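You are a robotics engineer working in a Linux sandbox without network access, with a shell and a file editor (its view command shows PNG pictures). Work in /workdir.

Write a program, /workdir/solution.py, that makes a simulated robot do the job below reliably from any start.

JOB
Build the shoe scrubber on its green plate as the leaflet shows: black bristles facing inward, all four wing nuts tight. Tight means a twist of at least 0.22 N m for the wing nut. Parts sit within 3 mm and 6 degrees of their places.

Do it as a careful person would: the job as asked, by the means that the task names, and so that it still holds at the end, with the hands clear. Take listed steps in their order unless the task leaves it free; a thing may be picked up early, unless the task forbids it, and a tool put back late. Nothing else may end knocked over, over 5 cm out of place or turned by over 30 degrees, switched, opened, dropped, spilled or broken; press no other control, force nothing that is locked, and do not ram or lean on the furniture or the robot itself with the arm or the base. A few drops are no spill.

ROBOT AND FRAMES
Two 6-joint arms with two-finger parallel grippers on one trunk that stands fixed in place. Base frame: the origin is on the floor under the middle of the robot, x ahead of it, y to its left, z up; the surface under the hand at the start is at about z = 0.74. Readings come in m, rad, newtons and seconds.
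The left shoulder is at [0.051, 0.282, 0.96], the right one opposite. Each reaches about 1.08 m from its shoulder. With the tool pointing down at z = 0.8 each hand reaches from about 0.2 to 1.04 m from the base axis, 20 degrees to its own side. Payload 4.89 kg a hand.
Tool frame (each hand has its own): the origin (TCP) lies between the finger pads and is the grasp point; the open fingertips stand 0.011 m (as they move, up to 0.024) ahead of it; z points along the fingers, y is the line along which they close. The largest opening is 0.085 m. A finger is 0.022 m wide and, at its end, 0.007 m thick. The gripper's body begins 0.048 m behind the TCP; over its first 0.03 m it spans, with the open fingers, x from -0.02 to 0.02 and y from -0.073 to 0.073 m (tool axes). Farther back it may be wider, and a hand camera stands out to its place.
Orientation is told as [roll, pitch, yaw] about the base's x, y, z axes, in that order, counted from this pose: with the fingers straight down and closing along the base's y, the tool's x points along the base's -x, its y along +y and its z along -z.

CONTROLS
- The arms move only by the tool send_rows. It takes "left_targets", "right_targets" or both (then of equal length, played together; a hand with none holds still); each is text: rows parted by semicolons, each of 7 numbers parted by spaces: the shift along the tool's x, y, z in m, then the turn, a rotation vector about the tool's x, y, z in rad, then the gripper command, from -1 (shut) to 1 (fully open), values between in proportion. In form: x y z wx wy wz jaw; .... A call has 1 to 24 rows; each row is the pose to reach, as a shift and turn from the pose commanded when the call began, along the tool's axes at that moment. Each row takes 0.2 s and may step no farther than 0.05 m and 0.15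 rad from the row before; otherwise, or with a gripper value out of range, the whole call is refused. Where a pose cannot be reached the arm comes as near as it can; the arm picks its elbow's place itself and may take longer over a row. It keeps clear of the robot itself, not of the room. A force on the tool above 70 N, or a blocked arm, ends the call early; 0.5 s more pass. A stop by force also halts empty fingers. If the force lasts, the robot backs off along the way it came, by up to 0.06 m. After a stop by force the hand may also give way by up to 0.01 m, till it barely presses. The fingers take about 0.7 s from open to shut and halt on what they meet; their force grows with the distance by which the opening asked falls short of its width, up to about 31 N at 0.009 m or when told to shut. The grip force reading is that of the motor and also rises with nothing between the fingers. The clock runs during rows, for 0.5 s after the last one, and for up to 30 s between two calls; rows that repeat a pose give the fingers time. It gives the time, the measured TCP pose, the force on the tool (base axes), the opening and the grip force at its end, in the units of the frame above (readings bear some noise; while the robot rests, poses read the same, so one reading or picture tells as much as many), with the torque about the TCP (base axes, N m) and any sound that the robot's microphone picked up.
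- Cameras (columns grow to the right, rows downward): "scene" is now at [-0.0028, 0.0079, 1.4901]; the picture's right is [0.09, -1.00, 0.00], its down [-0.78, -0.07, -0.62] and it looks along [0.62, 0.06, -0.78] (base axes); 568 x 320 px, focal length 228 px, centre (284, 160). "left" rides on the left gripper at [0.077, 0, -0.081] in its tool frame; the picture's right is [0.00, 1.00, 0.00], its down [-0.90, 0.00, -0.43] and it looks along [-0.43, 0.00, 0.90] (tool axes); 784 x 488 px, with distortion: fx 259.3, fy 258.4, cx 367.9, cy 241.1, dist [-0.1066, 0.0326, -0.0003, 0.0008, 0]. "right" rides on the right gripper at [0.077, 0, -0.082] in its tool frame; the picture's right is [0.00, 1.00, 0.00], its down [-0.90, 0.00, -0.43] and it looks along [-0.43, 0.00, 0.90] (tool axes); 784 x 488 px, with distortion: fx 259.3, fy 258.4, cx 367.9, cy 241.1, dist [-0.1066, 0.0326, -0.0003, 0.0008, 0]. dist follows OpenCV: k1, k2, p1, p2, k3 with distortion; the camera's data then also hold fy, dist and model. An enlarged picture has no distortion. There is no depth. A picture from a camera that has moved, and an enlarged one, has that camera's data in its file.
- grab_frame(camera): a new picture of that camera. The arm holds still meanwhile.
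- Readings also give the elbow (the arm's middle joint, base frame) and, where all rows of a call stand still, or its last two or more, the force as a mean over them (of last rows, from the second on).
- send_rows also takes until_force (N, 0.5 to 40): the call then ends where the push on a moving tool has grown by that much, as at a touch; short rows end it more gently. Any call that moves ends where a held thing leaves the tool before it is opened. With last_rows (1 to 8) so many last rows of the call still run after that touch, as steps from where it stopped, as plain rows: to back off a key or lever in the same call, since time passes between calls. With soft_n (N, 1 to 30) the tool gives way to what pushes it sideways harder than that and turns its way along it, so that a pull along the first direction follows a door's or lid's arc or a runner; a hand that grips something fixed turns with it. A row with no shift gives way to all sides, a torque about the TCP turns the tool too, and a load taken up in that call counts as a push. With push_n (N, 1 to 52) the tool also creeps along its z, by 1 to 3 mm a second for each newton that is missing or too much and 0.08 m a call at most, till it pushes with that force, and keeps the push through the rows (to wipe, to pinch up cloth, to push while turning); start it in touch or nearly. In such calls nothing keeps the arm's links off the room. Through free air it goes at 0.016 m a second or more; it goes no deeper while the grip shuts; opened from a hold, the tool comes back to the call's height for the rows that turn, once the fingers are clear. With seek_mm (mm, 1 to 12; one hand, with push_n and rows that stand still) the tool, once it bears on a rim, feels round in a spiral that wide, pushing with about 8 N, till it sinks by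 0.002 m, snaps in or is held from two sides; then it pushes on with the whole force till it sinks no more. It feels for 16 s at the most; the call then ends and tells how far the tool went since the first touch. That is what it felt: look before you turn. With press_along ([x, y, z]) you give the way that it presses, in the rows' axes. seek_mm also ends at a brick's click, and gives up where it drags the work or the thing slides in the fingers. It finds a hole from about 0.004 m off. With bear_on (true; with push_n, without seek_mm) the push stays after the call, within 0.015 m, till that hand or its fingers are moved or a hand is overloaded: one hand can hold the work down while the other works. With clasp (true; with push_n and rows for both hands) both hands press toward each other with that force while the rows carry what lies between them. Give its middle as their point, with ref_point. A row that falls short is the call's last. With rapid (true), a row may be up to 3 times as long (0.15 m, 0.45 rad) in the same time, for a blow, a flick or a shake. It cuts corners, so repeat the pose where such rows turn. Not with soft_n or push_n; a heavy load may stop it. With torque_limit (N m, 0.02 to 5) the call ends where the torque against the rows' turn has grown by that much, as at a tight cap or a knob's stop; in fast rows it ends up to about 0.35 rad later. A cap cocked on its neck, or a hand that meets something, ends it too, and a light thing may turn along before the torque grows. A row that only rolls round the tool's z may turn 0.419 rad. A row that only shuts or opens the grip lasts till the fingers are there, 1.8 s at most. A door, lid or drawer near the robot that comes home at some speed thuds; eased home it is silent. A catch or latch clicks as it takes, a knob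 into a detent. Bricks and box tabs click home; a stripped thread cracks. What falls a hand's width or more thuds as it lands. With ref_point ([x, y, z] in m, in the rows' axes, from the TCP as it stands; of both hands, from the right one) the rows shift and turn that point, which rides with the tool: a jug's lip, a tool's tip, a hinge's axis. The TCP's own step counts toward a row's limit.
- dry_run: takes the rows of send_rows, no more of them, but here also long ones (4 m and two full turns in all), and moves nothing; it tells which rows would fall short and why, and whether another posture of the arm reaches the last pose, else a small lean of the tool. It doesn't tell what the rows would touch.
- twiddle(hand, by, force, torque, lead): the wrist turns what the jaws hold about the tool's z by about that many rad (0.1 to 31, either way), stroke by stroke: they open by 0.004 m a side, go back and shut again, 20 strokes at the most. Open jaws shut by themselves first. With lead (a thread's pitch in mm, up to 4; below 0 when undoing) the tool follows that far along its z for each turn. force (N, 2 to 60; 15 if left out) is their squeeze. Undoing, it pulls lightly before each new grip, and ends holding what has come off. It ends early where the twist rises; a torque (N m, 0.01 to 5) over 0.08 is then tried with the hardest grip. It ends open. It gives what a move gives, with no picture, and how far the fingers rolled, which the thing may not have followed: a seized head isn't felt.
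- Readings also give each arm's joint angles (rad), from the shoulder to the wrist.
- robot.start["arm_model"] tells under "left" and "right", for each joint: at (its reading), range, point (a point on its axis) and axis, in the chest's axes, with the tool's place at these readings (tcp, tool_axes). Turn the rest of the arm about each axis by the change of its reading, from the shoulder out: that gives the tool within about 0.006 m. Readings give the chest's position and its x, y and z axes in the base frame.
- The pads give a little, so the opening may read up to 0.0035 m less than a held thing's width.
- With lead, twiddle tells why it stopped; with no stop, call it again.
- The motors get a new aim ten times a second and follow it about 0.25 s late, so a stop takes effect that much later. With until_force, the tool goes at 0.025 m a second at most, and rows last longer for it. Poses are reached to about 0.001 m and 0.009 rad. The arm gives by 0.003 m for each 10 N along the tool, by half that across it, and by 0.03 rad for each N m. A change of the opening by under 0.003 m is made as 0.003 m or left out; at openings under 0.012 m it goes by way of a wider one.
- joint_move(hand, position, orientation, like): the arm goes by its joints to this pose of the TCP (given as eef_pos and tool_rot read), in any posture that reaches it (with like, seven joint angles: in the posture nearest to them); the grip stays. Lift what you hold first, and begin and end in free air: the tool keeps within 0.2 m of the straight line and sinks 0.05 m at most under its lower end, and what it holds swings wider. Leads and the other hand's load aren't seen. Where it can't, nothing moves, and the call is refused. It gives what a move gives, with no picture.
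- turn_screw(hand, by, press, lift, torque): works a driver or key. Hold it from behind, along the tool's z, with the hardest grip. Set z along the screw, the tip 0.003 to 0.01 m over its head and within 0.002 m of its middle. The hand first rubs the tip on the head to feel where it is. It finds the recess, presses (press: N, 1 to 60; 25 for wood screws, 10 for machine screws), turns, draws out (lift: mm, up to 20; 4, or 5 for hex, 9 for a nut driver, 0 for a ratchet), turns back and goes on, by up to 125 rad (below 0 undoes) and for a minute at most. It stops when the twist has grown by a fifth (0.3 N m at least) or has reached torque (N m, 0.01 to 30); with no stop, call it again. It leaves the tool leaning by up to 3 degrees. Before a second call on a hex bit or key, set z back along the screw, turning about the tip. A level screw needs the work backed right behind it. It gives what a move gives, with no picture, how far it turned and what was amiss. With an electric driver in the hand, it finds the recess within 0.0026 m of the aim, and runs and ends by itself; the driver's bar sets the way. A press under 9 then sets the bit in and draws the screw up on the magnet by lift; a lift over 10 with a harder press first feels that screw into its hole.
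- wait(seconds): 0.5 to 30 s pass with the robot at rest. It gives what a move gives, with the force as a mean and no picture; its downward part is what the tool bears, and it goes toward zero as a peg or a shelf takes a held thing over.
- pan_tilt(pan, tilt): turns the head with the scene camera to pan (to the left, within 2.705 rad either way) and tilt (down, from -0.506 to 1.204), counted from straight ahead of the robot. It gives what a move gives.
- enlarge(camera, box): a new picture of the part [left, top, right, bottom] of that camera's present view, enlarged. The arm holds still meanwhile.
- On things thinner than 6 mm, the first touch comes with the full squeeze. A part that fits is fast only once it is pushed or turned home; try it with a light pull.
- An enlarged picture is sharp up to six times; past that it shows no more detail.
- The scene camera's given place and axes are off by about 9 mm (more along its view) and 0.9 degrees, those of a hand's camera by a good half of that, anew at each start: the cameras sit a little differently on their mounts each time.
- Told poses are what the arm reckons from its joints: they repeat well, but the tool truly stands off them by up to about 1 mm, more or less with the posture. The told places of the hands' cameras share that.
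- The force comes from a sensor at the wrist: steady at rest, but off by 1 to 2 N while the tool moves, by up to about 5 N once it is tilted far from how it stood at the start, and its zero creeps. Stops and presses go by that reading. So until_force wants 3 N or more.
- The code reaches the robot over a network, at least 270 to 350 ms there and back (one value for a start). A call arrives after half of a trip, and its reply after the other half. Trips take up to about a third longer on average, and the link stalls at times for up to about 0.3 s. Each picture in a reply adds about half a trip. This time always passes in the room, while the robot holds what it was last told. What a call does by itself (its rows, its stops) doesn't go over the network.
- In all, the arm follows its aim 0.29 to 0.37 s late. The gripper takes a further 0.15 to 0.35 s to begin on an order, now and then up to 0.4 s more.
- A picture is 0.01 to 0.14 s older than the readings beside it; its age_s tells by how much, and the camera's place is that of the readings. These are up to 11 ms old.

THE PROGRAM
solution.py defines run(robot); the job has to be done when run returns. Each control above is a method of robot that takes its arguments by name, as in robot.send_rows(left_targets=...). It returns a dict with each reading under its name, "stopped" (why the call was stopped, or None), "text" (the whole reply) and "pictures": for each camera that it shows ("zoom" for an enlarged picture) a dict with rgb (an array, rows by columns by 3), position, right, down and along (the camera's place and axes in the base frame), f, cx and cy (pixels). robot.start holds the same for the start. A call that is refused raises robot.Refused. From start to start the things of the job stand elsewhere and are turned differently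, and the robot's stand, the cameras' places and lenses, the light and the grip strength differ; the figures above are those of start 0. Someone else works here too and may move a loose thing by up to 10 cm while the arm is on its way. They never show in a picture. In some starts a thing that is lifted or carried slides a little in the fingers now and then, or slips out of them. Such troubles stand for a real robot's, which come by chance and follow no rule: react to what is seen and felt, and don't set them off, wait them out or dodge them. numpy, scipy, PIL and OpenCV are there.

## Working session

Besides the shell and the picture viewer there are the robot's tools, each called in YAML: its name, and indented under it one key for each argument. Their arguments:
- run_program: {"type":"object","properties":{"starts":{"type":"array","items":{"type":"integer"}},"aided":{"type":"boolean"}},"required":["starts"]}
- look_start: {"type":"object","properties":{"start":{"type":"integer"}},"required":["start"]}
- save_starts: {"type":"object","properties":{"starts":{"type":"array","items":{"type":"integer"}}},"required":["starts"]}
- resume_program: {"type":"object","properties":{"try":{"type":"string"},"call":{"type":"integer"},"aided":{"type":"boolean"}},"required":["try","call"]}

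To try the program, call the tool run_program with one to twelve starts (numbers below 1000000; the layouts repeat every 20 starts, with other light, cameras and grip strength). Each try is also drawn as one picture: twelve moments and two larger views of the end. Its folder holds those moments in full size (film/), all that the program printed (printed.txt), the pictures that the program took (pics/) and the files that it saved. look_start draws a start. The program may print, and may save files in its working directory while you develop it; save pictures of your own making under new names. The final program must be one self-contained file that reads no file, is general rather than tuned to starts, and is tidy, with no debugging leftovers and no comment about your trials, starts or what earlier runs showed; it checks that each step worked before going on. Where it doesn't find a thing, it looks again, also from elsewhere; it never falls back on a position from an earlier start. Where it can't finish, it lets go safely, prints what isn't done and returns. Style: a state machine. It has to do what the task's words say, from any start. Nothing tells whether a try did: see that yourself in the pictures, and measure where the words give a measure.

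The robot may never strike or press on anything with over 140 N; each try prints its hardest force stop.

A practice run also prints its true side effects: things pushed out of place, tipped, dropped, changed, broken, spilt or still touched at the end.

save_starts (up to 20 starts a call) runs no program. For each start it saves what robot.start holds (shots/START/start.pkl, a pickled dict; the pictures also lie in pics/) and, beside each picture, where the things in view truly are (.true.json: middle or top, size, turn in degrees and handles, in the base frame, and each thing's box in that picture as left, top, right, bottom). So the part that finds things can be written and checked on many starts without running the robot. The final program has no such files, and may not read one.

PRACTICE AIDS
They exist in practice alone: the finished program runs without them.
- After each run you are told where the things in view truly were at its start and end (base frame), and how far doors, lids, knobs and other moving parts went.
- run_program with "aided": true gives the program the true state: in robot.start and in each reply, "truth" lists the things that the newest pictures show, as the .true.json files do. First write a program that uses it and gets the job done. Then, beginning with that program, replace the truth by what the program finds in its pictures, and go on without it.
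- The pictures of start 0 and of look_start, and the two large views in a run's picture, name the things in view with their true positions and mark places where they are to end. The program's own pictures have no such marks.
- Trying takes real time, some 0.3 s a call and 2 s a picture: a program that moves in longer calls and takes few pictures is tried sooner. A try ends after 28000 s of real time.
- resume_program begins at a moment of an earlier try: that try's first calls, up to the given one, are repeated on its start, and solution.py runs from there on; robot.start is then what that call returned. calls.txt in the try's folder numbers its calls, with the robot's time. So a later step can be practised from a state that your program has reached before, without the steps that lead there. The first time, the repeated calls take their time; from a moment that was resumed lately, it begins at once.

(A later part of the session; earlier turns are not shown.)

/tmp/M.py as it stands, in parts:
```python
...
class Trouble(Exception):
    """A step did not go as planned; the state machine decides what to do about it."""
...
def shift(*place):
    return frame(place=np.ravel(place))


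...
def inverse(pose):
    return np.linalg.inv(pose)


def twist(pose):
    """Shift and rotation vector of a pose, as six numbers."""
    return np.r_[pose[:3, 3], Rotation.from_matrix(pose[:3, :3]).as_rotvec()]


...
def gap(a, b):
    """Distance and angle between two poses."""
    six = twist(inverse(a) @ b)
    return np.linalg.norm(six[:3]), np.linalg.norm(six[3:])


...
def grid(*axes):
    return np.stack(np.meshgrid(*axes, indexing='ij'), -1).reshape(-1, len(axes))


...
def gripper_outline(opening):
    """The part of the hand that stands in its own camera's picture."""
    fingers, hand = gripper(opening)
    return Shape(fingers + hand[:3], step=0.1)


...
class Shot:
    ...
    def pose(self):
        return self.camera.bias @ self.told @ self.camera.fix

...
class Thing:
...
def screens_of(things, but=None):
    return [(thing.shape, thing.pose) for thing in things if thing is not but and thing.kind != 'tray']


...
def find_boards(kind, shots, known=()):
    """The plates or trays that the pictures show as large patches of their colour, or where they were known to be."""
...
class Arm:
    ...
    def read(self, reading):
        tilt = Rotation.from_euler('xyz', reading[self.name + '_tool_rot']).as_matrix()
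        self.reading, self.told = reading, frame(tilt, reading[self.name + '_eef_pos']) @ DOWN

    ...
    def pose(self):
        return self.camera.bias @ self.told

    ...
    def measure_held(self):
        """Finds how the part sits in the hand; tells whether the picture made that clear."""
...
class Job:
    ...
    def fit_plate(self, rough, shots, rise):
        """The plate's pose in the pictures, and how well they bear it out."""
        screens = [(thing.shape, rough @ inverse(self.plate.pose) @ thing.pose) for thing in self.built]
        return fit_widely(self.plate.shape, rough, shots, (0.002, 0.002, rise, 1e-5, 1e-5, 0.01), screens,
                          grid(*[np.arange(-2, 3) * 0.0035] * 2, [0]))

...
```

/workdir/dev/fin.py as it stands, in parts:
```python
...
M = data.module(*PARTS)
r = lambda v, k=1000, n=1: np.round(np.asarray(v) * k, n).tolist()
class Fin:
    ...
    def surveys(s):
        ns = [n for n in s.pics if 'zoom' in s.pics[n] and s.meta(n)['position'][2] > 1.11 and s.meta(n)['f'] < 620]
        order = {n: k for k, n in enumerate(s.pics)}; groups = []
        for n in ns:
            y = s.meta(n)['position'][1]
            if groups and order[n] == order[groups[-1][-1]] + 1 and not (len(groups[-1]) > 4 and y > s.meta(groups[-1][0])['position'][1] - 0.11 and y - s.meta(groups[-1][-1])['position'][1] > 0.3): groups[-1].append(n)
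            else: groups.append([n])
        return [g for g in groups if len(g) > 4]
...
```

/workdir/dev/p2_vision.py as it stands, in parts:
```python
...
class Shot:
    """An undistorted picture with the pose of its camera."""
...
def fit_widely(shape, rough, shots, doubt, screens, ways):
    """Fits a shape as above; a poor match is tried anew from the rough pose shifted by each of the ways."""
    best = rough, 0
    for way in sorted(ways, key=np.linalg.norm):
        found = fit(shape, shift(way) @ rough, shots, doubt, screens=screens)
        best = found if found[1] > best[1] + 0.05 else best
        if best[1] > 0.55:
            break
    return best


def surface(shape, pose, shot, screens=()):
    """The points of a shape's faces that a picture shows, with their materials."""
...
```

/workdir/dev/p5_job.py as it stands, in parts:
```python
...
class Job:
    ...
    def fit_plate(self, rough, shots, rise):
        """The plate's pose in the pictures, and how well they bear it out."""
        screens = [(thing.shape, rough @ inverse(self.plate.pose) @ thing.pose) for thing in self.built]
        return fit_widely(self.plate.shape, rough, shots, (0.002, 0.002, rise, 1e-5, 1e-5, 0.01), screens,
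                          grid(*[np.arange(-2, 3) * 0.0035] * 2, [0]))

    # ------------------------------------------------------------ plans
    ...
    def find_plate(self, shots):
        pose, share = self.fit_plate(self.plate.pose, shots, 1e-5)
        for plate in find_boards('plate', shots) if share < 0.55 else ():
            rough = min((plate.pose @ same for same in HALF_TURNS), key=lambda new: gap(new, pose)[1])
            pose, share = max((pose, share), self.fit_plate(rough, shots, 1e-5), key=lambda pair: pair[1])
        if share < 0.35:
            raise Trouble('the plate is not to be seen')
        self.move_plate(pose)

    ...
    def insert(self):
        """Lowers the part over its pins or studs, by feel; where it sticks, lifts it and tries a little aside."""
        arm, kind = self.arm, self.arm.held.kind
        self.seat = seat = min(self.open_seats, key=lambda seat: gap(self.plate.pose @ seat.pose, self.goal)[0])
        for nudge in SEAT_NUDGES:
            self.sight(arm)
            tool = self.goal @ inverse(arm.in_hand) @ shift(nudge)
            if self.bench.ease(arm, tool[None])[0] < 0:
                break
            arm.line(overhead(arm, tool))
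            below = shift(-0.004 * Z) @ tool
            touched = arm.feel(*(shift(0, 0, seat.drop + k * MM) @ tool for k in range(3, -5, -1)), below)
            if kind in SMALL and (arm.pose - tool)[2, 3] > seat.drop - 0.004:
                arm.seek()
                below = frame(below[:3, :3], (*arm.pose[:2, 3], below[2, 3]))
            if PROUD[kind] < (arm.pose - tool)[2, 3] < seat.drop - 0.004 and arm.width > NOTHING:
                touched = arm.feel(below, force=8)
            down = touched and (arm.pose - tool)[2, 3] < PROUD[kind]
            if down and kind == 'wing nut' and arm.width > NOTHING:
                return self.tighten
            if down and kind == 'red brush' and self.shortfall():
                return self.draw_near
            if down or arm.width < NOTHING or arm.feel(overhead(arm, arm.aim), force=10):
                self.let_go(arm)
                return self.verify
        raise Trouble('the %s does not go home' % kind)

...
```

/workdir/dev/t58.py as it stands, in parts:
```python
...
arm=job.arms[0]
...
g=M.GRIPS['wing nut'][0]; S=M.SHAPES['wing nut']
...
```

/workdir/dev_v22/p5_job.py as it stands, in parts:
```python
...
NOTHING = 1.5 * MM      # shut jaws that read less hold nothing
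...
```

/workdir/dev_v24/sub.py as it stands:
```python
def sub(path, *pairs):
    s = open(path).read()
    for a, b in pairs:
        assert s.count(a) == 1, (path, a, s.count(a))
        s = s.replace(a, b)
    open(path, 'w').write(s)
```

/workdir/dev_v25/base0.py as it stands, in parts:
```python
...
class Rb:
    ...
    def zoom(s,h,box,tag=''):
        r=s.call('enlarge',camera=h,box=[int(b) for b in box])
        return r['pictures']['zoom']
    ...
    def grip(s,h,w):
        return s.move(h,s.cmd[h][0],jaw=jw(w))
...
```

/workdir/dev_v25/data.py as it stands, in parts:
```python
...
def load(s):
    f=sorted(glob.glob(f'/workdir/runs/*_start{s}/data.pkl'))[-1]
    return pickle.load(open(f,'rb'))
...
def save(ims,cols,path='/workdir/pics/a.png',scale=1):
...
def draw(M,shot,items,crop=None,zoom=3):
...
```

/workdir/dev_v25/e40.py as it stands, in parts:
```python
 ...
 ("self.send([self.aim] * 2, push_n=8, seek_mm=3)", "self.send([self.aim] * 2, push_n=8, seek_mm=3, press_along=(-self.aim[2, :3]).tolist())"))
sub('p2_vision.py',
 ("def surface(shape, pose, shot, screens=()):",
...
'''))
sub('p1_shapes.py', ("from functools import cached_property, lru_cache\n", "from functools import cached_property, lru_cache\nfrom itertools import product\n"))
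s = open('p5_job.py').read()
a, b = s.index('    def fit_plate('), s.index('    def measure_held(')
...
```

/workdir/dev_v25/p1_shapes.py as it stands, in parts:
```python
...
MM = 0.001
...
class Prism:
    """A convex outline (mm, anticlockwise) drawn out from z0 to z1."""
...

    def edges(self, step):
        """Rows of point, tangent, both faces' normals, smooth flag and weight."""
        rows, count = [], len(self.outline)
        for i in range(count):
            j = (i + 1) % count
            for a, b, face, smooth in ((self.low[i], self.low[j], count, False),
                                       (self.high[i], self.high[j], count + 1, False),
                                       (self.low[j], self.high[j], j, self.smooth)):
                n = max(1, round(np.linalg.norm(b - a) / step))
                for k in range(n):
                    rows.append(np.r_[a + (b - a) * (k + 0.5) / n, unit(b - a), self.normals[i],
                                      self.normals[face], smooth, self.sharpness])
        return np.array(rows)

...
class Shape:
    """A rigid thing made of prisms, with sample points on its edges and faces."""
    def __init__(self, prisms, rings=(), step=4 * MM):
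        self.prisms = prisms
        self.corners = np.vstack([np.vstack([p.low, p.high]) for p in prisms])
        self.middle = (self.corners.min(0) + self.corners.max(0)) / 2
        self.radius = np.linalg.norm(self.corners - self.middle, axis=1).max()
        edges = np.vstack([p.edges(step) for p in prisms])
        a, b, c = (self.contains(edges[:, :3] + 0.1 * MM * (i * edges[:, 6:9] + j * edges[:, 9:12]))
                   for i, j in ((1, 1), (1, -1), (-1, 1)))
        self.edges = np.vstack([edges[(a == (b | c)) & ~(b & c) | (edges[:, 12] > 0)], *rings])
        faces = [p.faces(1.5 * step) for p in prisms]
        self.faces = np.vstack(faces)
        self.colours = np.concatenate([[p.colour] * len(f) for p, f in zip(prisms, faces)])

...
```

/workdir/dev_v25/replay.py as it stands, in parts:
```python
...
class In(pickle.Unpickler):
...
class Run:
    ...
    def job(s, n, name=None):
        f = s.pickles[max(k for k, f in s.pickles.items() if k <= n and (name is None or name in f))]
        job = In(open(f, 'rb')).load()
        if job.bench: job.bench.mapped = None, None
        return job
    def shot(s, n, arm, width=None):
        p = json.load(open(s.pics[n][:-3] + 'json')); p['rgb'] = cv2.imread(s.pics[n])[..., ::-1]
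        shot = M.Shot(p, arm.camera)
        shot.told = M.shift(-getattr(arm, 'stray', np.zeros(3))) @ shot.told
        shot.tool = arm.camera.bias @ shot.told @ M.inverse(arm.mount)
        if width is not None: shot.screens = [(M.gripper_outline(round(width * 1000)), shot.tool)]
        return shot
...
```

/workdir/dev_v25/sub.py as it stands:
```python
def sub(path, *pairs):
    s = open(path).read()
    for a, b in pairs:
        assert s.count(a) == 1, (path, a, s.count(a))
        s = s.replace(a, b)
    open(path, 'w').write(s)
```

View /workdir/pics/a.png

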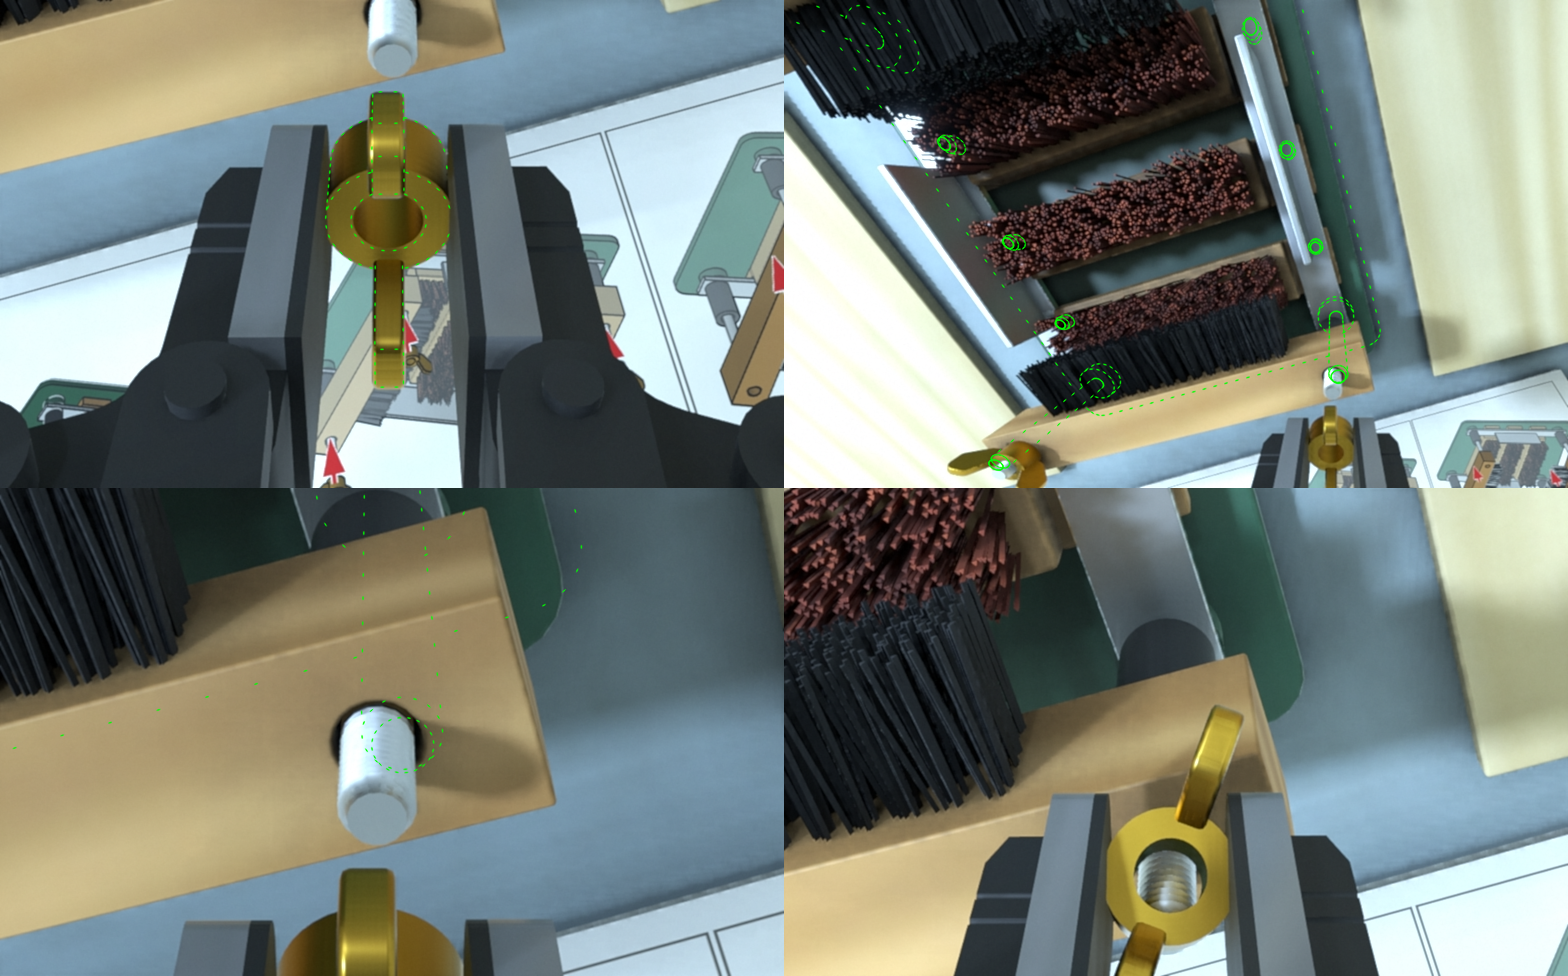

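```bash
cd /workdir/dev; cat replay.py; python - <<'E'
import glob,re,numpy as np,collections
S=collections.defaultdict(list)
for f in sorted(glob.glob('/workdir/runs/02[3-7]*/log.txt')):
    L=open(f).read().split('\n'); kind=None; k=0
    while k<len(L):
        l=L[k]
        if l.startswith('  plan '): kind=re.match(r'  plan ([a-z ]+) \[',l).group(1)
        if l.startswith('  held') and L[k+1].startswith('  plate share'):
            sh=[];k+=1
            while L[k].startswith('  plate share'): sh.append((float(L[k].split()[2]),L[k])); k+=1
            S[kind].append((f.split('/')[-2],len(sh),sh[0][0],max(s for s,_ in sh[:-1]) if len(sh)>1 else 0,sh[-1][0],sh[-1][1][20:]))
        k+=1
for kind,v in S.items():
    a=np.array([x[1:5] for x in v]); print(kind,len(v),'retries',(a[:,0]>2).sum(),'wide',np.percentile(a[:,1],[0,5,25,50,95]).round(2),'close',np.percentile(a[:,3],[0,5,25,50,95]).round(2))
    for x in v:
        if x[1]>2 or x[4]<0.55: print('    ',x)
E
```

```text
"""Offline access to the pictures and pickles of a dev run."""
import glob, json, pickle, os, re, numpy as np, cv2, data
PARTS = 'p1_shapes p2_vision p2b_find p3_arm p4_plan p4b_bench p5_job'.split()
M = data.module(*PARTS)
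SHARED = list(M.SHAPES.values()) + [g for d in (M.GRIPS, M.SPARE_GRIPS) for v in d.values() for g in v]
class In(pickle.Unpickler):
    def persistent_load(s, k): return None if k in ('robot', 'none') else getattr(M, k) if isinstance(k, str) else SHARED[k]
class Run:
    def __init__(s, name):
        s.dir = '/workdir/runs/' + name
        calls = [l.split() for l in open(s.dir + '/calls.txt')]
        nums = [int(c[0]) for c in calls if c[3] in ('enlarge', 'grab_frame')]
        files = [f for f in sorted(glob.glob(s.dir + '/pics/*.png'), key=lambda f: int(os.path.basename(f).split('_')[0])) if not os.path.basename(f).startswith('000')]
        s.pics = dict(zip(nums[-len(files):], files))
        s.pickles = {int(os.path.basename(f).split('_')[1]): f for f in sorted(glob.glob(s.dir + '/s_*.pkl'))}
    def tagged(s, tag): return [int(os.path.basename(f).split('_')[1]) for f in sorted(glob.glob(s.dir + '/o_*_%s.jpg' % tag))]
    def job(s, n, name=None):
        f = s.pickles[max(k for k, f in s.pickles.items() if k <= n and (name is None or name in f))]
        job = In(open(f, 'rb')).load()
        if job.bench: job.bench.mapped = None, None
        return job
    def shot(s, n, arm, width=None):
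        p = json.load(open(s.pics[n][:-3] + 'json')); p['rgb'] = cv2.imread(s.pics[n])[..., ::-1]
        shot = M.Shot(p, arm.camera)
        shot.told = M.shift(-getattr(arm, 'stray', np.zeros(3))) @ shot.told
        shot.tool = arm.camera.bias @ shot.told @ M.inverse(arm.mount)
        if width is not None: shot.screens = [(M.gripper_outline(round(width * 1000)), shot.tool)]
        return shot
r = lambda v, k=1000, n=1: np.round(np.asarray(v) * k, n).tolist()
red brush 124 retries 0 wide [0.26 0.31 0.78 0.82 0.88] close [0.21 0.31 0.8  0.87 0.93]
     ('023_start47', 1, 0.32, 0, 0.32, 'oved [-4.9] [0.3, 0.3, 0.0] at [771.0, 60.0, 788.0] tilt 0 err [-3.1, -0.1, -1.2] true tilt 0')
     ('023_start47', 1, 0.26, 0, 0.26, 'oved [-1.5] [0.3, 0.1, 0.1] at [771.0, 60.0, 788.0] tilt 0 err [-3.0, -0.5, -1.2] true tilt 0')
     ('023_start47', 1, 0.3, 0, 0.3, 'oved [0.6] [0.9, -0.1, -0.0] at [772.0, 59.0, 788.0] tilt 0 err [-2.3, -0.8, -1.3] true tilt 0')
     ('023_start47', 1, 0.31, 0, 0.31, 'oved [3.2] [-0.1, 0.5, 0.0] at [771.0, 59.0, 788.0] tilt 0 err [-3.0, -0.7, -1.2] true tilt 0')
     ('023_start47', 1, 0.34, 0, 0.34, 'oved [1.2] [-0.3, 0.4, 0.1] at [771.0, 59.0, 788.0] tilt 0 err [-3.3, -0.9, -1.2] true tilt 0')
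     ('023_start47', 1, 0.27, 0, 0.27, 'oved [-0.4] [0.0, 0.1, 0.0] at [771.0, 59.0, 788.0] tilt 0 err [-2.6, -1.3, -1.2] true tilt 0')
     ('023_start47', 1, 0.31, 0, 0.31, 'oved [-2.7] [0.4, -0.1, -0.1] at [772.0, 58.0, 788.0] tilt 0 err [-2.4, -1.9, -1.3] true tilt 0')
     ('023_start47', 1, 0.28, 0, 0.28, 'oved [0.1] [-0.4, -0.3, 0.0] at [771.0, 58.0, 788.0] tilt 0 err [-2.8, -2.4, -1.2] true tilt 0')
     ('023_start47', 1, 0.3, 0, 0.3, 'oved [1.3] [-0.7, -0.3, 0.0] at [771.0, 57.0, 788.0] tilt 0 err [-2.7, -2.8, -1.2] true tilt 0')
     ('023_start47', 2, 0.37, 0.37, 0.21, 'oved [0.0] [0.0, 0.0, -0.0] at [772.0, 57.0, 788.0] tilt 0 err [-1.9, -2.7, -1.4] true tilt 0')
scraper bar 108 retries 0 wide [0.71 0.74 0.83 0.86 0.91] close [0.1  0.1  0.86 0.89 0.94]
     ('023_start52', 2, 0.84, 0.84, 0.1, 'oved [0.0] [0.2, -0.0, -0.0] at [687.0, 52.0, 787.0] tilt 0 err [-0.2, 0.7, -1.5] true tilt 0')
     ('023_start52', 2, 0.79, 0.79, 0.1, 'oved [0.0] [-0.2, 0.0, -0.0] at [686.0, 51.0, 787.0] tilt 0 err [-1.0, 0.2, -1.5] true tilt 0')
     ('023_start52', 2, 0.74, 0.74, 0.1, 'oved [0.0] [-0.2, 0.0, -0.0] at [686.0, 51.0, 787.0] tilt 0 err [-1.1, 0.4, -1.5] true tilt 0')
     ('023_start52', 2, 0.78, 0.78, 0.1, 'oved [0.0] [-0.2, 0.0, -0.0] at [686.0, 51.0, 788.0] tilt 0 err [-1.1, 0.4, -1.5] true tilt 0')
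     ('023_start52', 2, 0.78, 0.78, 0.1, 'oved [0.0] [-0.2, 0.0, -0.0] at [686.0, 51.0, 788.0] tilt 0 err [-1.1, 0.3, -1.5] true tilt 0')
     ('023_start52', 2, 0.77, 0.77, 0.47, 'oved [0.0] [-0.2, 0.0, -0.0] at [686.0, 51.0, 787.0] tilt 0 err [-1.0, 0.3, -1.6] true tilt 0')
     ('023_start58', 2, 0.8, 0.8, 0.1, 'oved [0.0] [-0.0, -0.1, -0.0] at [608.0, -46.0, 788.0] tilt 0 err [1.2, 0.4, -1.4] true tilt 0')
     ('026_start61', 2, 0.86, 0.86, 0.47, 'oved [-0.0] [0.3, -0.1, -0.0] at [610.0, 6.0, 788.0] tilt 0 err [-0.2, -0.0, -1.5] true tilt 0')
     ('027_start70', 2, 0.75, 0.75, 0.1, 'oved [0.0] [-0.2, -0.0, -0.0] at [699.0, 43.0, 788.0] tilt 0 err [1.4, 0.6, -1.5] true tilt 0')
sleeve 107 retries 3 wide [0.51 0.57 0.66 0.71 0.82] close [0.65 0.72 0.8  0.87 0.93]
     ('026_start71', 26, 0.51, 0.51, 0.75, 'oved [0.0] [0.2, 0.1, 0.0] at [757.0, -9.0, 788.0] tilt 0 err [0.2, -0.2, -1.3] true tilt 0')
     ('027_start72', 26, 0.52, 0.52, 0.79, 'oved [0.0] [0.2, 0.0, 0.0] at [687.0, 51.0, 788.0] tilt 0 err [-0.3, 0.2, -1.3] true tilt 0')
     ('027_start77', 26, 0.55, 0.55, 0.78, 'oved [-0.0] [-0.0, -0.1, 0.0] at [621.0, 154.0, 788.0] tilt 0 err [-0.9, -0.7, -1.2] true tilt 0')
side brush 107 retries 0 wide [0.54 0.63 0.7  0.75 0.84] close [0.3  0.68 0.78 0.81 0.91]
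     ('023_start46', 2, 0.72, 0.72, 0.3, 'oved [0.0] [0.1, 0.1, -0.0] at [569.0, 6.0, 788.0] tilt 0 err [-0.2, -0.3, -1.4] true tilt 0')
     ('023_start46', 2, 0.71, 0.71, 0.36, 'oved [0.0] [0.1, 0.1, -0.0] at [569.0, 6.0, 788.0] tilt 0 err [-0.2, -0.2, -1.3] true tilt 0')
wing nut 102 retries 3 wide [0.51 0.57 0.64 0.71 0.8 ] close [0.66 0.77 0.82 0.86 0.93]
     ('027_start72', 26, 0.55, 0.55, 0.87, 'oved [0.0] [-0.0, 0.1, -0.0] at [687.0, 52.0, 788.0] tilt 0 err [0.0, 0.5, -1.3] true tilt 0')
     ('027_start77', 26, 0.53, 0.53, 0.79, 'oved [-0.0] [-0.1, -0.1, -0.0] at [621.0, 155.0, 788.0] tilt 0 err [-0.6, -0.3, -1.3] true tilt 0')
     ('027_start84', 26, 0.55, 0.55, 0.9, 'oved [0.0] [-0.2, 0.0, -0.0] at [696.0, 112.0, 788.0] tilt 0 err [-0.5, 0.5, -1.3] true tilt 0')
None 1 retries 0 wide [0.88 0.88 0.88 0.88 0.88] close [0.86 0.86 0.86 0.86 0.86]
```

```bash
cd /workdir/dev; python - <<'E'
from sub import sub
sub('p2_vision.py',
('''    """Fits a shape as above; a poor match is tried anew from the rough pose shifted by each of the ways."""
    best = rough, 0
    for way in sorted(ways, key=np.linalg.norm):
        found = fit(shape, shift(way) @ rough, shots, doubt, screens=screens)
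        best = found if found[1] > best[1] + 0.05 else best
        if best[1] > 0.55:
            break
    return best
''','''    """Fits a shape as above; a poor match is tried anew from the rough pose shifted by each of the ways.

    The farther off a match lies, the better it has to be.
    """
    tries = []
    for way in sorted(ways, key=np.linalg.norm):
        tries.append(fit(shape, shift(way) @ rough, shots, doubt, screens=screens))
        if tries[-1][1] > 0.55:
            break
    return max(tries, key=lambda pair: pair[1] - 20 * gap(pair[0], rough)[0])
'''))
E
cat > t59.py <<'E'
exec(open('t58.py').read().split('data.save')[0])
for way in [(0,0,0),(0.004,0,0),(0,0.005,0),(-0.006,0.003,0),(0.007,0.007,0)]:
    true=job.plate.pose; rough=M.shift(*way)@true
    p2,s2=job.fit_plate(rough,[b],0.0005); print(way,round(s2,2),r((p2-true)[:3,3]))
f=sorted(glob.glob('/workdir/runs/036_start129/pics/*zoom.png'))[-2]
pic=json.load(open(f[:-3]+'json')); pic['rgb']=cv2.imread(f)[...,::-1]
sh=M.Shot(pic,arm.camera); arm.told=sh.told@M.inverse(arm.mount)
arm.reading=dict(arm.reading,left_width=0.0152); arm.held=M.Thing('wing nut',np.eye(4)); arm.grip=g; arm.in_hand=M.inverse(g.pose)
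def shoot(*a):
    sh.screens=[(M.gripper_outline(15),arm.pose),None]; return sh
arm.shoot=shoot
of=M.fit; best=[]
def fit(*a,**k):
    o=of(*a,**k); best.append(o[1]); return o
M.fit=fit
print(arm.measure_held(), max(best), r(M.twist(arm.in_hand@g.pose)))
E
python t59.py
```

```text
fix [0.3, -1.5, 3.6, 4.6, 2.4, 6.0] plate [730.1, 67.1, 740.0, 0.0, 0.0, 3128.2] bias [0.0, 0.0, -0.6]
tool [824.9, 146.5, 892.3]
held 0.9872639498645313 [-0.0, 0.1, -0.5, -0.1, 13.4, 1.3] [824.9, 146.6, 864.4]
wide 0.4232786102768687 [0.3, 0.4, -0.0, -0.0, -0.0, -0.7]
[[824.0, 148.4, 838.0], [821.7, -17.6, 838.0], [638.0, 151.0, 838.0], [635.7, -15.0, 838.0]]
close 0.6723307667305718 [[824.3, 148.1, 838.0], [821.9, -17.9, 838.0], [638.3, 150.7, 838.0], [635.9, -15.3, 838.0]]
(0, 0, 0) 0.42 [-0.3, -0.4, -0.0]
(0.004, 0, 0) 0.4 [-0.1, -0.5, -0.0]
(0, 0.005, 0) 0.48 [0.8, 5.4, 0.0]
(-0.006, 0.003, 0) 0.52 [-5.9, 2.3, -0.1]
(0.007, 0.007, 0) 0.42 [0.7, 6.2, 0.1]
True 0.8299733330858731 [-2.3, 0.3, 0.1, 0.2, 135.7, -1.0]
```

```bash
cd /workdir/dev; cat >> t59.py <<'E'
print(np.round(best,2)[:5],len(best), sh.f, sh.centre, sh.size)
data.save([data.draw(M,sh,[(S,arm.pose@arm.in_hand)],zoom=1)],1,'/workdir/pics/a.png',1)
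E
python t59.py | tail -2
```

```text
True 0.8299733330858731 [-2.3, 0.3, 0.1, 0.2, 135.7, -1.0]
[0.69 0.67 0.81 0.7  0.68] 77 985.0 [391.6 158.9] [784 488]
```

View /workdir/pics/a.png

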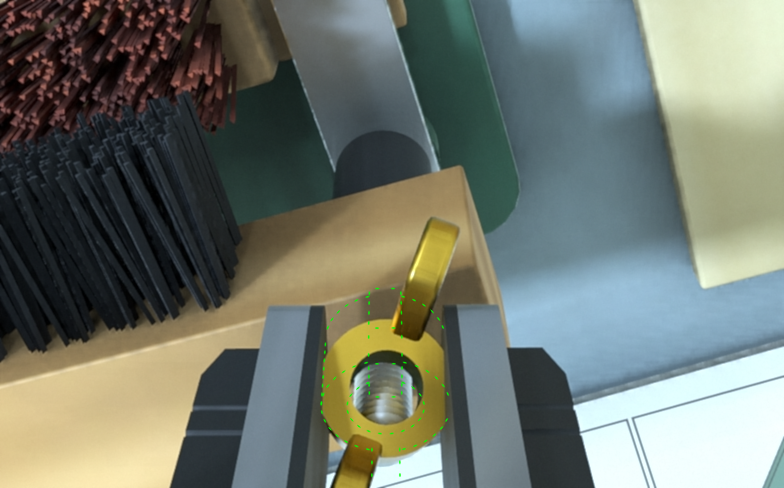

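```bash
cd /workdir/dev; python - <<'E'
from sub import sub
sub('p1_shapes.py',
('''    def edges(self, step):
        """Rows of point, tangent''','''    def moved(self, pose):
        return Prism(self.outline / MM, self.z0 / MM, self.z1 / MM, self.colour, pose @ self.pose, self.smooth,
                     self.sharpness)

    def edges(self, step):
        """Rows of point, tangent'''),
("        self.prisms = prisms\n","        self.prisms, self.rings = prisms, rings\n"))
E
cat > t60.py <<'E'
import replay
from replay import *
import sys,time,collections
replay.SHARED += [None]*400
OUT=collections.defaultdict(list); t_make=[];t_fit=[]
for d in sorted(sum((glob.glob('/workdir/runs/%s*/log.txt'%a) for a in sys.argv[1:]),[])):
    R=Run(d.split('/')[-2])
    for f in sorted(glob.glob(R.dir+'/s_*_insert.pkl'))[1::2]:
        n=int(os.path.basename(f).split('_')[1]); job=In(open(f,'rb')).load(); arm=job.arm
        ks=[k for k in sorted(R.pics) if k>n][:3]
        if len(ks)<3 or ks[2]-ks[0]!=2: continue
        sh=R.shot(ks[1],arm,arm.grip.width); sh.screens.append((arm.held.shape,sh.tool@arm.in_hand))
        P=job.plate.pose; doubt=(0.002,0.002,0.0005,1e-5,1e-5,0.01)
        a,sa=M.fit(job.plate.shape,P,[sh],doubt,screens=M.screens_of(job.built))
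        t0=time.process_time()
        whole=M.Shape([p.moved(M.inverse(P)@t.pose) for t in [job.plate,*job.built] for p in t.shape.prisms],job.plate.shape.rings,0.008)
        t1=time.process_time()
        b,sb=M.fit(whole,P,[sh],doubt); t_make.append(t1-t0); t_fit.append(time.process_time()-t1)
        false=[0];falsea=[0]
        for way in ((0.007,0,0),(0,-0.007,0),(-0.005,0.005,0),(-0.007,-0.004,0)):
            c,sc=M.fit(whole,M.shift(*way)@P,[sh],doubt)
            if M.gap(c,b)[0]>0.002: false.append(sc)
            c,sc=M.fit(job.plate.shape,M.shift(*way)@P,[sh],doubt,screens=M.screens_of(job.built))
            if M.gap(c,a)[0]>0.002: falsea.append(sc)
        ta,tb=M.twist(M.inverse(P)@a),M.twist(M.inverse(P)@b)
        OUT[arm.held.kind].append([sa,max(falsea),sb,max(false),np.hypot(*ta[:2])*1000,np.hypot(*tb[:2])*1000,abs(ta[5])*1000,abs(tb[5])*1000,abs(ta[5]-tb[5])*1000])
np.set_printoptions(precision=2,suppress=True,linewidth=200)
print('make',np.max(t_make),'fit',np.max(t_fit))
print('plain share, false | whole share, false | moved plain, whole | yaw plain, whole, diff')
for k,v in OUT.items():
    v=np.array(v); print(k,len(v),'margin plain %.2f whole %.2f'%((v[:,0]-v[:,1]).min(),(v[:,2]-v[:,3]).min())); print(np.percentile(v,[0,50,100],axis=0))
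E
time python t60.py 026 027
```

```text
make 0.18677291799999907 fit 0.15974268899999977
plain share, false | whole share, false | moved plain, whole | yaw plain, whole, diff
red brush 19 margin plain 0.38 whole 0.36
[[0.73 0.22 0.73 0.22 0.19 0.19 0.01 0.01 0.  ]
 [0.8  0.31 0.8  0.31 0.33 0.32 0.3  0.31 0.01]
 [0.88 0.43 0.88 0.44 1.9  1.9  2.47 2.44 0.12]]
scraper bar 18 margin plain 0.43 whole 0.32
[[0.83 0.29 0.8  0.39 0.14 0.16 0.07 0.   0.01]
 [0.86 0.37 0.85 0.46 0.46 0.41 1.93 1.97 0.19]
 [0.92 0.48 0.92 0.55 0.82 0.83 9.53 9.74 1.98]]
sleeve 37 margin plain 0.20 whole 0.25
[[0.54 0.22 0.61 0.35 0.08 0.09 0.01 0.03 0.03]
 [0.71 0.35 0.76 0.41 0.37 0.41 1.47 1.76 0.79]
 [0.83 0.51 0.87 0.53 1.02 1.24 6.42 7.28 3.66]]
side brush 18 margin plain 0.11 whole 0.28
[[0.6  0.29 0.74 0.34 0.21 0.22 0.22 0.58 0.03]
 [0.75 0.35 0.81 0.45 0.41 0.56 1.83 1.72 1.63]
 [0.84 0.55 0.87 0.51 0.88 1.04 3.92 6.41 4.38]]
wing nut 36 margin plain 0.08 whole 0.20
[[0.52 0.27 0.61 0.36 0.11 0.09 0.04 0.02 0.04]
 [0.71 0.44 0.78 0.46 0.46 0.44 1.85 2.24 1.9 ]
 [0.87 0.63 0.87 0.62 1.27 1.56 4.74 5.07 4.21]]
real	1m36.279s
user	1m35.871s
sys	0m0.225s
```

```bash
cd /workdir/dev; python - <<'E'
from sub import sub
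sub('p5_job.py',
('''        """The plate's pose in the pictures, and how well they bear it out."""
        screens = [(thing.shape, rough @ inverse(self.plate.pose) @ thing.pose) for thing in self.built]
        return fit_widely(self.plate.shape, rough, shots, (0.002, 0.002, rise, 1e-5, 1e-5, 0.01), screens,
                          grid(*[np.arange(-2, 3) * 0.0035] * 2, [0]))
''','''        """The plate's pose in the pictures, and how well they bear it out; the parts on it help to find it."""
        shape, back, doubt = self.plate.shape, inverse(self.plate.pose), (0.002, 0.002, rise, 1e-5, 1e-5, 0.01)
        parts = [prism.moved(back @ thing.pose) for thing in self.built for prism in thing.shape.prisms]
        pose, share = fit_widely(Shape(shape.prisms + parts, shape.rings, 8 * MM), rough, shots, doubt, (),
                                 grid(*[np.arange(-2, 3) * 0.0035] * 2, [0]))
        screens = [(thing.shape, pose @ back @ thing.pose) for thing in self.built]
        return fit(shape, pose, shots, doubt, screens=screens, reaches=(1, 0.7, 0.5, 0.4))[0], share
'''),
('''            if down and kind == 'wing nut' and arm.width > NOTHING:
''','''            if down and kind == 'wing nut' and arm.width > NOTHING:
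                if np.linalg.norm((arm.pose - tool)[:2, 3]) > 0.0035:
                    raise Trouble('the wing nut has slid off beside its stud')
'''))
sub('p2_vision.py',("        if tries[-1][1] > 0.55:","        if tries[-1][1] > 0.62:"))
E
python t59.py | head -12
cat > t61.py <<'E'
"""Plate shares in all logged surveys."""
import replay
from replay import *
import sys,time
replay.SHARED += [None]*400
for d in sorted(sum((glob.glob('/workdir/runs/%s*/log.txt'%a) for a in sys.argv[1:]),[])):
    R=Run(d.split('/')[-2])
    for f in sorted(glob.glob(R.dir+'/s_*_survey.pkl'))[:4]:
        n=int(os.path.basename(f).split('_')[1])
        later=[g for g in sorted(glob.glob(R.dir+'/s_*_choose.pkl')) if int(os.path.basename(g).split('_')[1])>n]
        if not later: continue
        m=int(os.path.basename(later[0]).split('_')[1])
        job=In(open(f,'rb')).load(); then=In(open(later[0],'rb')).load()
        shots=[R.shot(k,then.arms[int(json.load(open(R.pics[k][:-3]+'json'))['position'][1]<job.plate.pose[1,3])],0.0852) for k in sorted(R.pics) if n<k<=m]
        t0=time.process_time(); p,s=job.fit_plate(job.plate.pose,shots,1e-5); t=time.process_time()-t0
        ow=M.fit_widely; M.fit_widely=lambda *a: ow(*a[:-1],[np.zeros(3)])
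        false=max(job.fit_plate(M.shift(*w)@job.plate.pose,shots,1e-5)[1] for w in ((0.012,0,0),(0,0.012,0),(0.05,0.03,0))); M.fit_widely=ow
        print(R.dir[-11:],n,len(job.built),'share %.2f false %.2f cpu %.1f'%(s,false,t),'vs then',r((p-then.plate.pose)[:2,3]),'moved',r((then.plate.pose-job.plate.pose)[:2,3]),flush=True)
E
time python t61.py 026 027
```

```text
fix [0.3, -1.5, 3.6, 4.6, 2.4, 6.0] plate [730.1, 67.1, 740.0, 0.0, 0.0, 3128.2] bias [0.0, 0.0, -0.6]
tool [824.9, 146.5, 892.3]
held 0.9872639498645313 [-0.0, 0.1, -0.5, -0.1, 13.4, 1.3] [824.9, 146.6, 864.4]
wide 0.7166652138989457 [0.3, 0.4, -0.5, -0.0, -0.0, -1.8]
[[824.1, 148.4, 837.5], [821.6, -17.6, 837.5], [638.1, 151.2, 837.5], [635.6, -14.8, 837.5]]
close 0.6033908518790142 [[824.3, 148.2, 837.5], [821.8, -17.8, 837.5], [638.3, 151.0, 837.5], [635.8, -14.9, 837.5]]
(0, 0, 0) 0.72 [-0.3, -0.3, -0.5]
(0.004, 0, 0) 0.72 [-0.3, -0.3, -0.5]
(0, 0.005, 0) 0.72 [-0.3, -0.3, -0.4]
(-0.006, 0.003, 0) 0.71 [-0.3, -0.3, -0.3]
(0.007, 0.007, 0) 0.72 [-0.3, -0.3, -0.5]
True 0.8299733330858731 [-2.3, 0.3, 0.1, 0.2, 135.7, -1.0]
026_start60 37 0 share 0.86 false 0.34 cpu 0.2 vs then [0.1, 0.2] moved [0.2, 0.2]
026_start60 140 3 share 0.86 false 0.46 cpu 0.3 vs then [-0.1, 0.0] moved [0.2, 0.3]
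026_start60 170 3 share 0.83 false 0.48 cpu 0.3 vs then [-0.1, -0.0] moved [0.1, -0.1]
026_start61 38 0 share 0.89 false 0.30 cpu 0.2 vs then [-0.1, 0.1] moved [0.3, -0.4]
026_start61 148 3 share 0.88 false 0.48 cpu 0.3 vs then [0.0, 0.0] moved [0.3, -0.2]
026_start61 754 14 share 0.87 false 0.55 cpu 0.6 vs then [0.1, 0.1] moved [1.2, -0.5]
026_start63 37 0 share 0.86 false 0.30 cpu 0.3 vs then [-0.0, -0.1] moved [0.3, -0.1]
026_start63 187 4 share 0.84 false 0.46 cpu 0.3 vs then [-0.1, 0.1] moved [0.2, -0.1]
026_start63 232 4 share 0.86 false 0.47 cpu 0.4 vs then [-0.1, -0.0] moved [0.1, 0.1]
026_start64 37 0 share 0.91 false 0.28 cpu 0.2 vs then [-0.1, 0.0] moved [0.1, -0.2]
026_start64 70 0 share 0.90 false 0.31 cpu 0.2 vs then [-0.1, 0.2] moved [-0.0, 0.1]
026_start64 121 1 share 0.90 false 0.45 cpu 0.3 vs then [-0.1, 0.0] moved [0.3, -0.1]
026_start64 158 1 share 0.87 false 0.44 cpu 0.2 vs then [0.2, 0.1] moved [0.1, 0.1]
026_start67 37 0 share 0.83 false 0.31 cpu 0.3 vs then [0.0, 0.0] moved [0.4, -0.2]
026_start67 79 0 share 0.53 false 0.86 cpu 2.9 vs then [0.3, 0.1] moved [8.7, 0.6]
026_start67 125 1 share 0.84 false 0.40 cpu 0.8 vs then [-0.0, -0.1] moved [3.4, 0.6]
026_start67 161 2 share 0.84 false 0.47 cpu 0.2 vs then [0.2, 0.1] moved [0.3, -0.2]
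026_start68 37 0 share 0.90 false 0.30 cpu 0.2 vs then [-0.1, 0.0] moved [-0.0, -0.0]
026_start71 37 0 share 0.83 false 0.30 cpu 0.3 vs then [-0.1, 0.0] moved [0.4, -0.2]
026_start73 41 0 share 0.85 false 0.32 cpu 0.2 vs then [-0.1, 0.1] moved [0.5, -0.1]
026_start73 699 14 share 0.84 false 0.52 cpu 0.5 vs then [-0.1, -0.0] moved [0.6, -0.1]
026_start74 38 0 share 0.84 false 0.30 cpu 0.2 vs then [-0.1, 0.1] moved [0.2, 0.6]
026_start74 151 3 share 0.85 false 0.41 cpu 0.3 vs then [0.1, 0.0] moved [0.1, 1.0]
027_start66 38 0 share 0.87 false 0.33 cpu 0.2 vs then [0.0, -0.1] moved [0.4, -0.2]
027_start66 609 13 share 0.82 false 0.52 cpu 0.5 vs then [-0.1, 0.0] moved [0.3, -0.1]
027_start70 37 0 share 0.84 false 0.30 cpu 0.3 vs then [-0.2, -0.1] moved [0.1, 0.0]
027_start70 165 4 share 0.80 false 0.46 cpu 0.3 vs then [-0.0, -0.2] moved [0.1, -0.1]
027_start72 37 0 share 0.83 false 0.29 cpu 0.2 vs then [0.1, 0.1] moved [0.4, -0.1]
027_start75 37 0 share 0.85 false 0.30 cpu 0.2 vs then [0.0, -0.1] moved [0.3, -0.7]
027_start75 210 5 share 0.79 false 0.46 cpu 0.4 vs then [-0.0, -0.2] moved [0.6, -1.2]
027_start75 725 14 share 0.83 false 0.51 cpu 0.6 vs then [-0.0, -0.1] moved [0.4, -0.3]
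027_start76 37 0 share 0.84 false 0.28 cpu 0.2 vs then [0.0, 0.1] moved [-0.1, 0.2]
027_start76 606 13 share 0.84 false 0.53 cpu 0.5 vs then [-0.0, 0.2] moved [-0.2, 0.1]
027_start76 745 14 share 0.83 false 0.52 cpu 0.6 vs then [-0.2, 0.1] moved [0.3, 0.2]
027_start77 37 0 share 0.85 false 0.33 cpu 0.2 vs then [0.1, -0.1] moved [0.3, -0.0]
027_start77 94 1 share 0.86 false 0.35 cpu 0.3 vs then [0.0, 0.0] moved [0.5, 0.1]
027_start77 498 12 share 0.85 false 0.54 cpu 0.5 vs then [-0.0, -0.1] moved [0.1, 0.1]
027_start77 640 13 share 0.81 false 0.56 cpu 0.4 vs then [0.2, -0.1] moved [0.5, -0.2]
027_start78 38 0 share 0.86 false 0.26 cpu 0.2 vs then [-0.0, -0.2] moved [0.4, -0.2]
027_start78 548 13 share 0.84 false 0.42 cpu 0.5 vs then [-0.1, -0.0] moved [0.2, 0.2]
027_start78 730 14 share 0.83 false 0.46 cpu 0.6 vs then [-0.2, -0.0] moved [0.3, 0.0]
027_start79 37 0 share 0.88 false 0.29 cpu 0.2 vs then [-0.2, 0.1] moved [0.4, 0.0]
027_start79 397 11 share 0.82 false 0.54 cpu 0.5 vs then [-0.3, 0.1] moved [0.5, -0.0]
027_start79 725 14 share 0.83 false 0.49 cpu 0.6 vs then [-0.0, 0.1] moved [-0.4, 0.4]
027_start84 37 0 share 0.87 false 0.27 cpu 0.2 vs then [0.0, -0.0] moved [0.4, 0.1]
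027_start84 323 9 share 0.75 false 0.48 cpu 0.4 vs then [0.1, 0.1] moved [1.1, 0.5]
real	1m5.161s
user	1m5.102s
sys	0m0.152s
```

```bash
cd /workdir/dev; python - <<'E'
from sub import sub
sub('p5_job.py',
("find_boards('plate', shots) if share < 0.55 else ()","find_boards('plate', shots) if share < 0.65 else ()"),
("""        if share < 0.35:
            raise Trouble('the plate is not to be seen')""","""        if share < 0.48:
            raise Trouble('the plate is not to be seen')"""),
("""        if share < 0.35:
            raise Trouble('the plate is not where it was')""","""        if share < 0.48:
            raise Trouble('the plate is not where it was')"""))
E
(timeout 560 python t45.py 026 > /tmp/a.txt 2>&1 &) ; timeout 560 python t45.py 027 > /tmp/b.txt 2>&1; sleep 5; cat /tmp/a.txt /tmp/b.txt
```

```text
026_start60 37 8 18 18 cpu 34 new [] old []
026_start60 140 8 18 18 cpu 5 new [] old []
026_start60 170 8 18 18 cpu 23 new [] old []
026_start61 38 8 18 18 cpu 32 new [] old []
026_start61 148 8 18 18 cpu 16 new [] old []
026_start61 754 8 18 18 cpu 4 new [] old []
026_start63 37 8 18 18 cpu 32 new [] old []
026_start63 187 8 18 18 cpu 4 new [] old []
026_start63 232 8 18 18 cpu 4 new [] old []
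026_start64 37 8 18 18 cpu 33 new [] old []
026_start64 70 8 18 18 cpu 3 new [] old []
026_start64 121 8 18 18 cpu 3 new [] old []
026_start67 37 8 18 18 cpu 27 new [] old []
026_start67 79 8 18 18 cpu 8 new [] old []
026_start67 125 8 18 18 cpu 5 new [] old []
026_start68 37 8 18 18 cpu 38 new [] old []
026_start71 37 8 18 18 cpu 41 new [] old []
026_start73 41 8 18 18 cpu 39 new [] old []
026_start73 699 8 18 18 cpu 5 new [] old []
027_start66 38 8 18 18 cpu 46 new [] old []
027_start66 609 8 18 18 cpu 4 new [] old []
027_start70 37 8 18 18 cpu 37 new [] old []
027_start70 165 8 18 18 cpu 27 new [] old []
027_start72 37 8 18 18 cpu 32 new [] old []
027_start75 37 8 18 18 cpu 52 new [] old []
027_start75 210 8 18 18 cpu 4 new [] old []
027_start75 725 8 18 18 cpu 3 new [] old []
027_start76 37 8 18 18 cpu 17 new [] old []
027_start76 606 8 18 18 cpu 3 new [] old []
027_start76 745 8 18 18 cpu 3 new [] old []
027_start77 37 8 18 18 cpu 27 new [] old []
027_start77 94 8 18 18 cpu 5 new [] old []
027_start77 498 8 18 18 cpu 4 new [] old []
027_start78 38 8 18 18 cpu 45 new [('scraper bar', [433.0, 218.0, 748.0])] old [('scraper bar', [620.0, -421.0, 765.0])]
027_start78 548 8 18 18 cpu 4 new [] old []
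027_start78 730 8 18 18 cpu 4 new [] old []
027_start79 37 8 18 18 cpu 30 new [] old []
027_start79 397 8 18 18 cpu 4 new [] old []
027_start79 725 8 18 18 cpu 4 new [] old []
027_start84 37 8 18 18 cpu 28 new [] old []
027_start84 323 8 18 18 cpu 4 new [] old []
```

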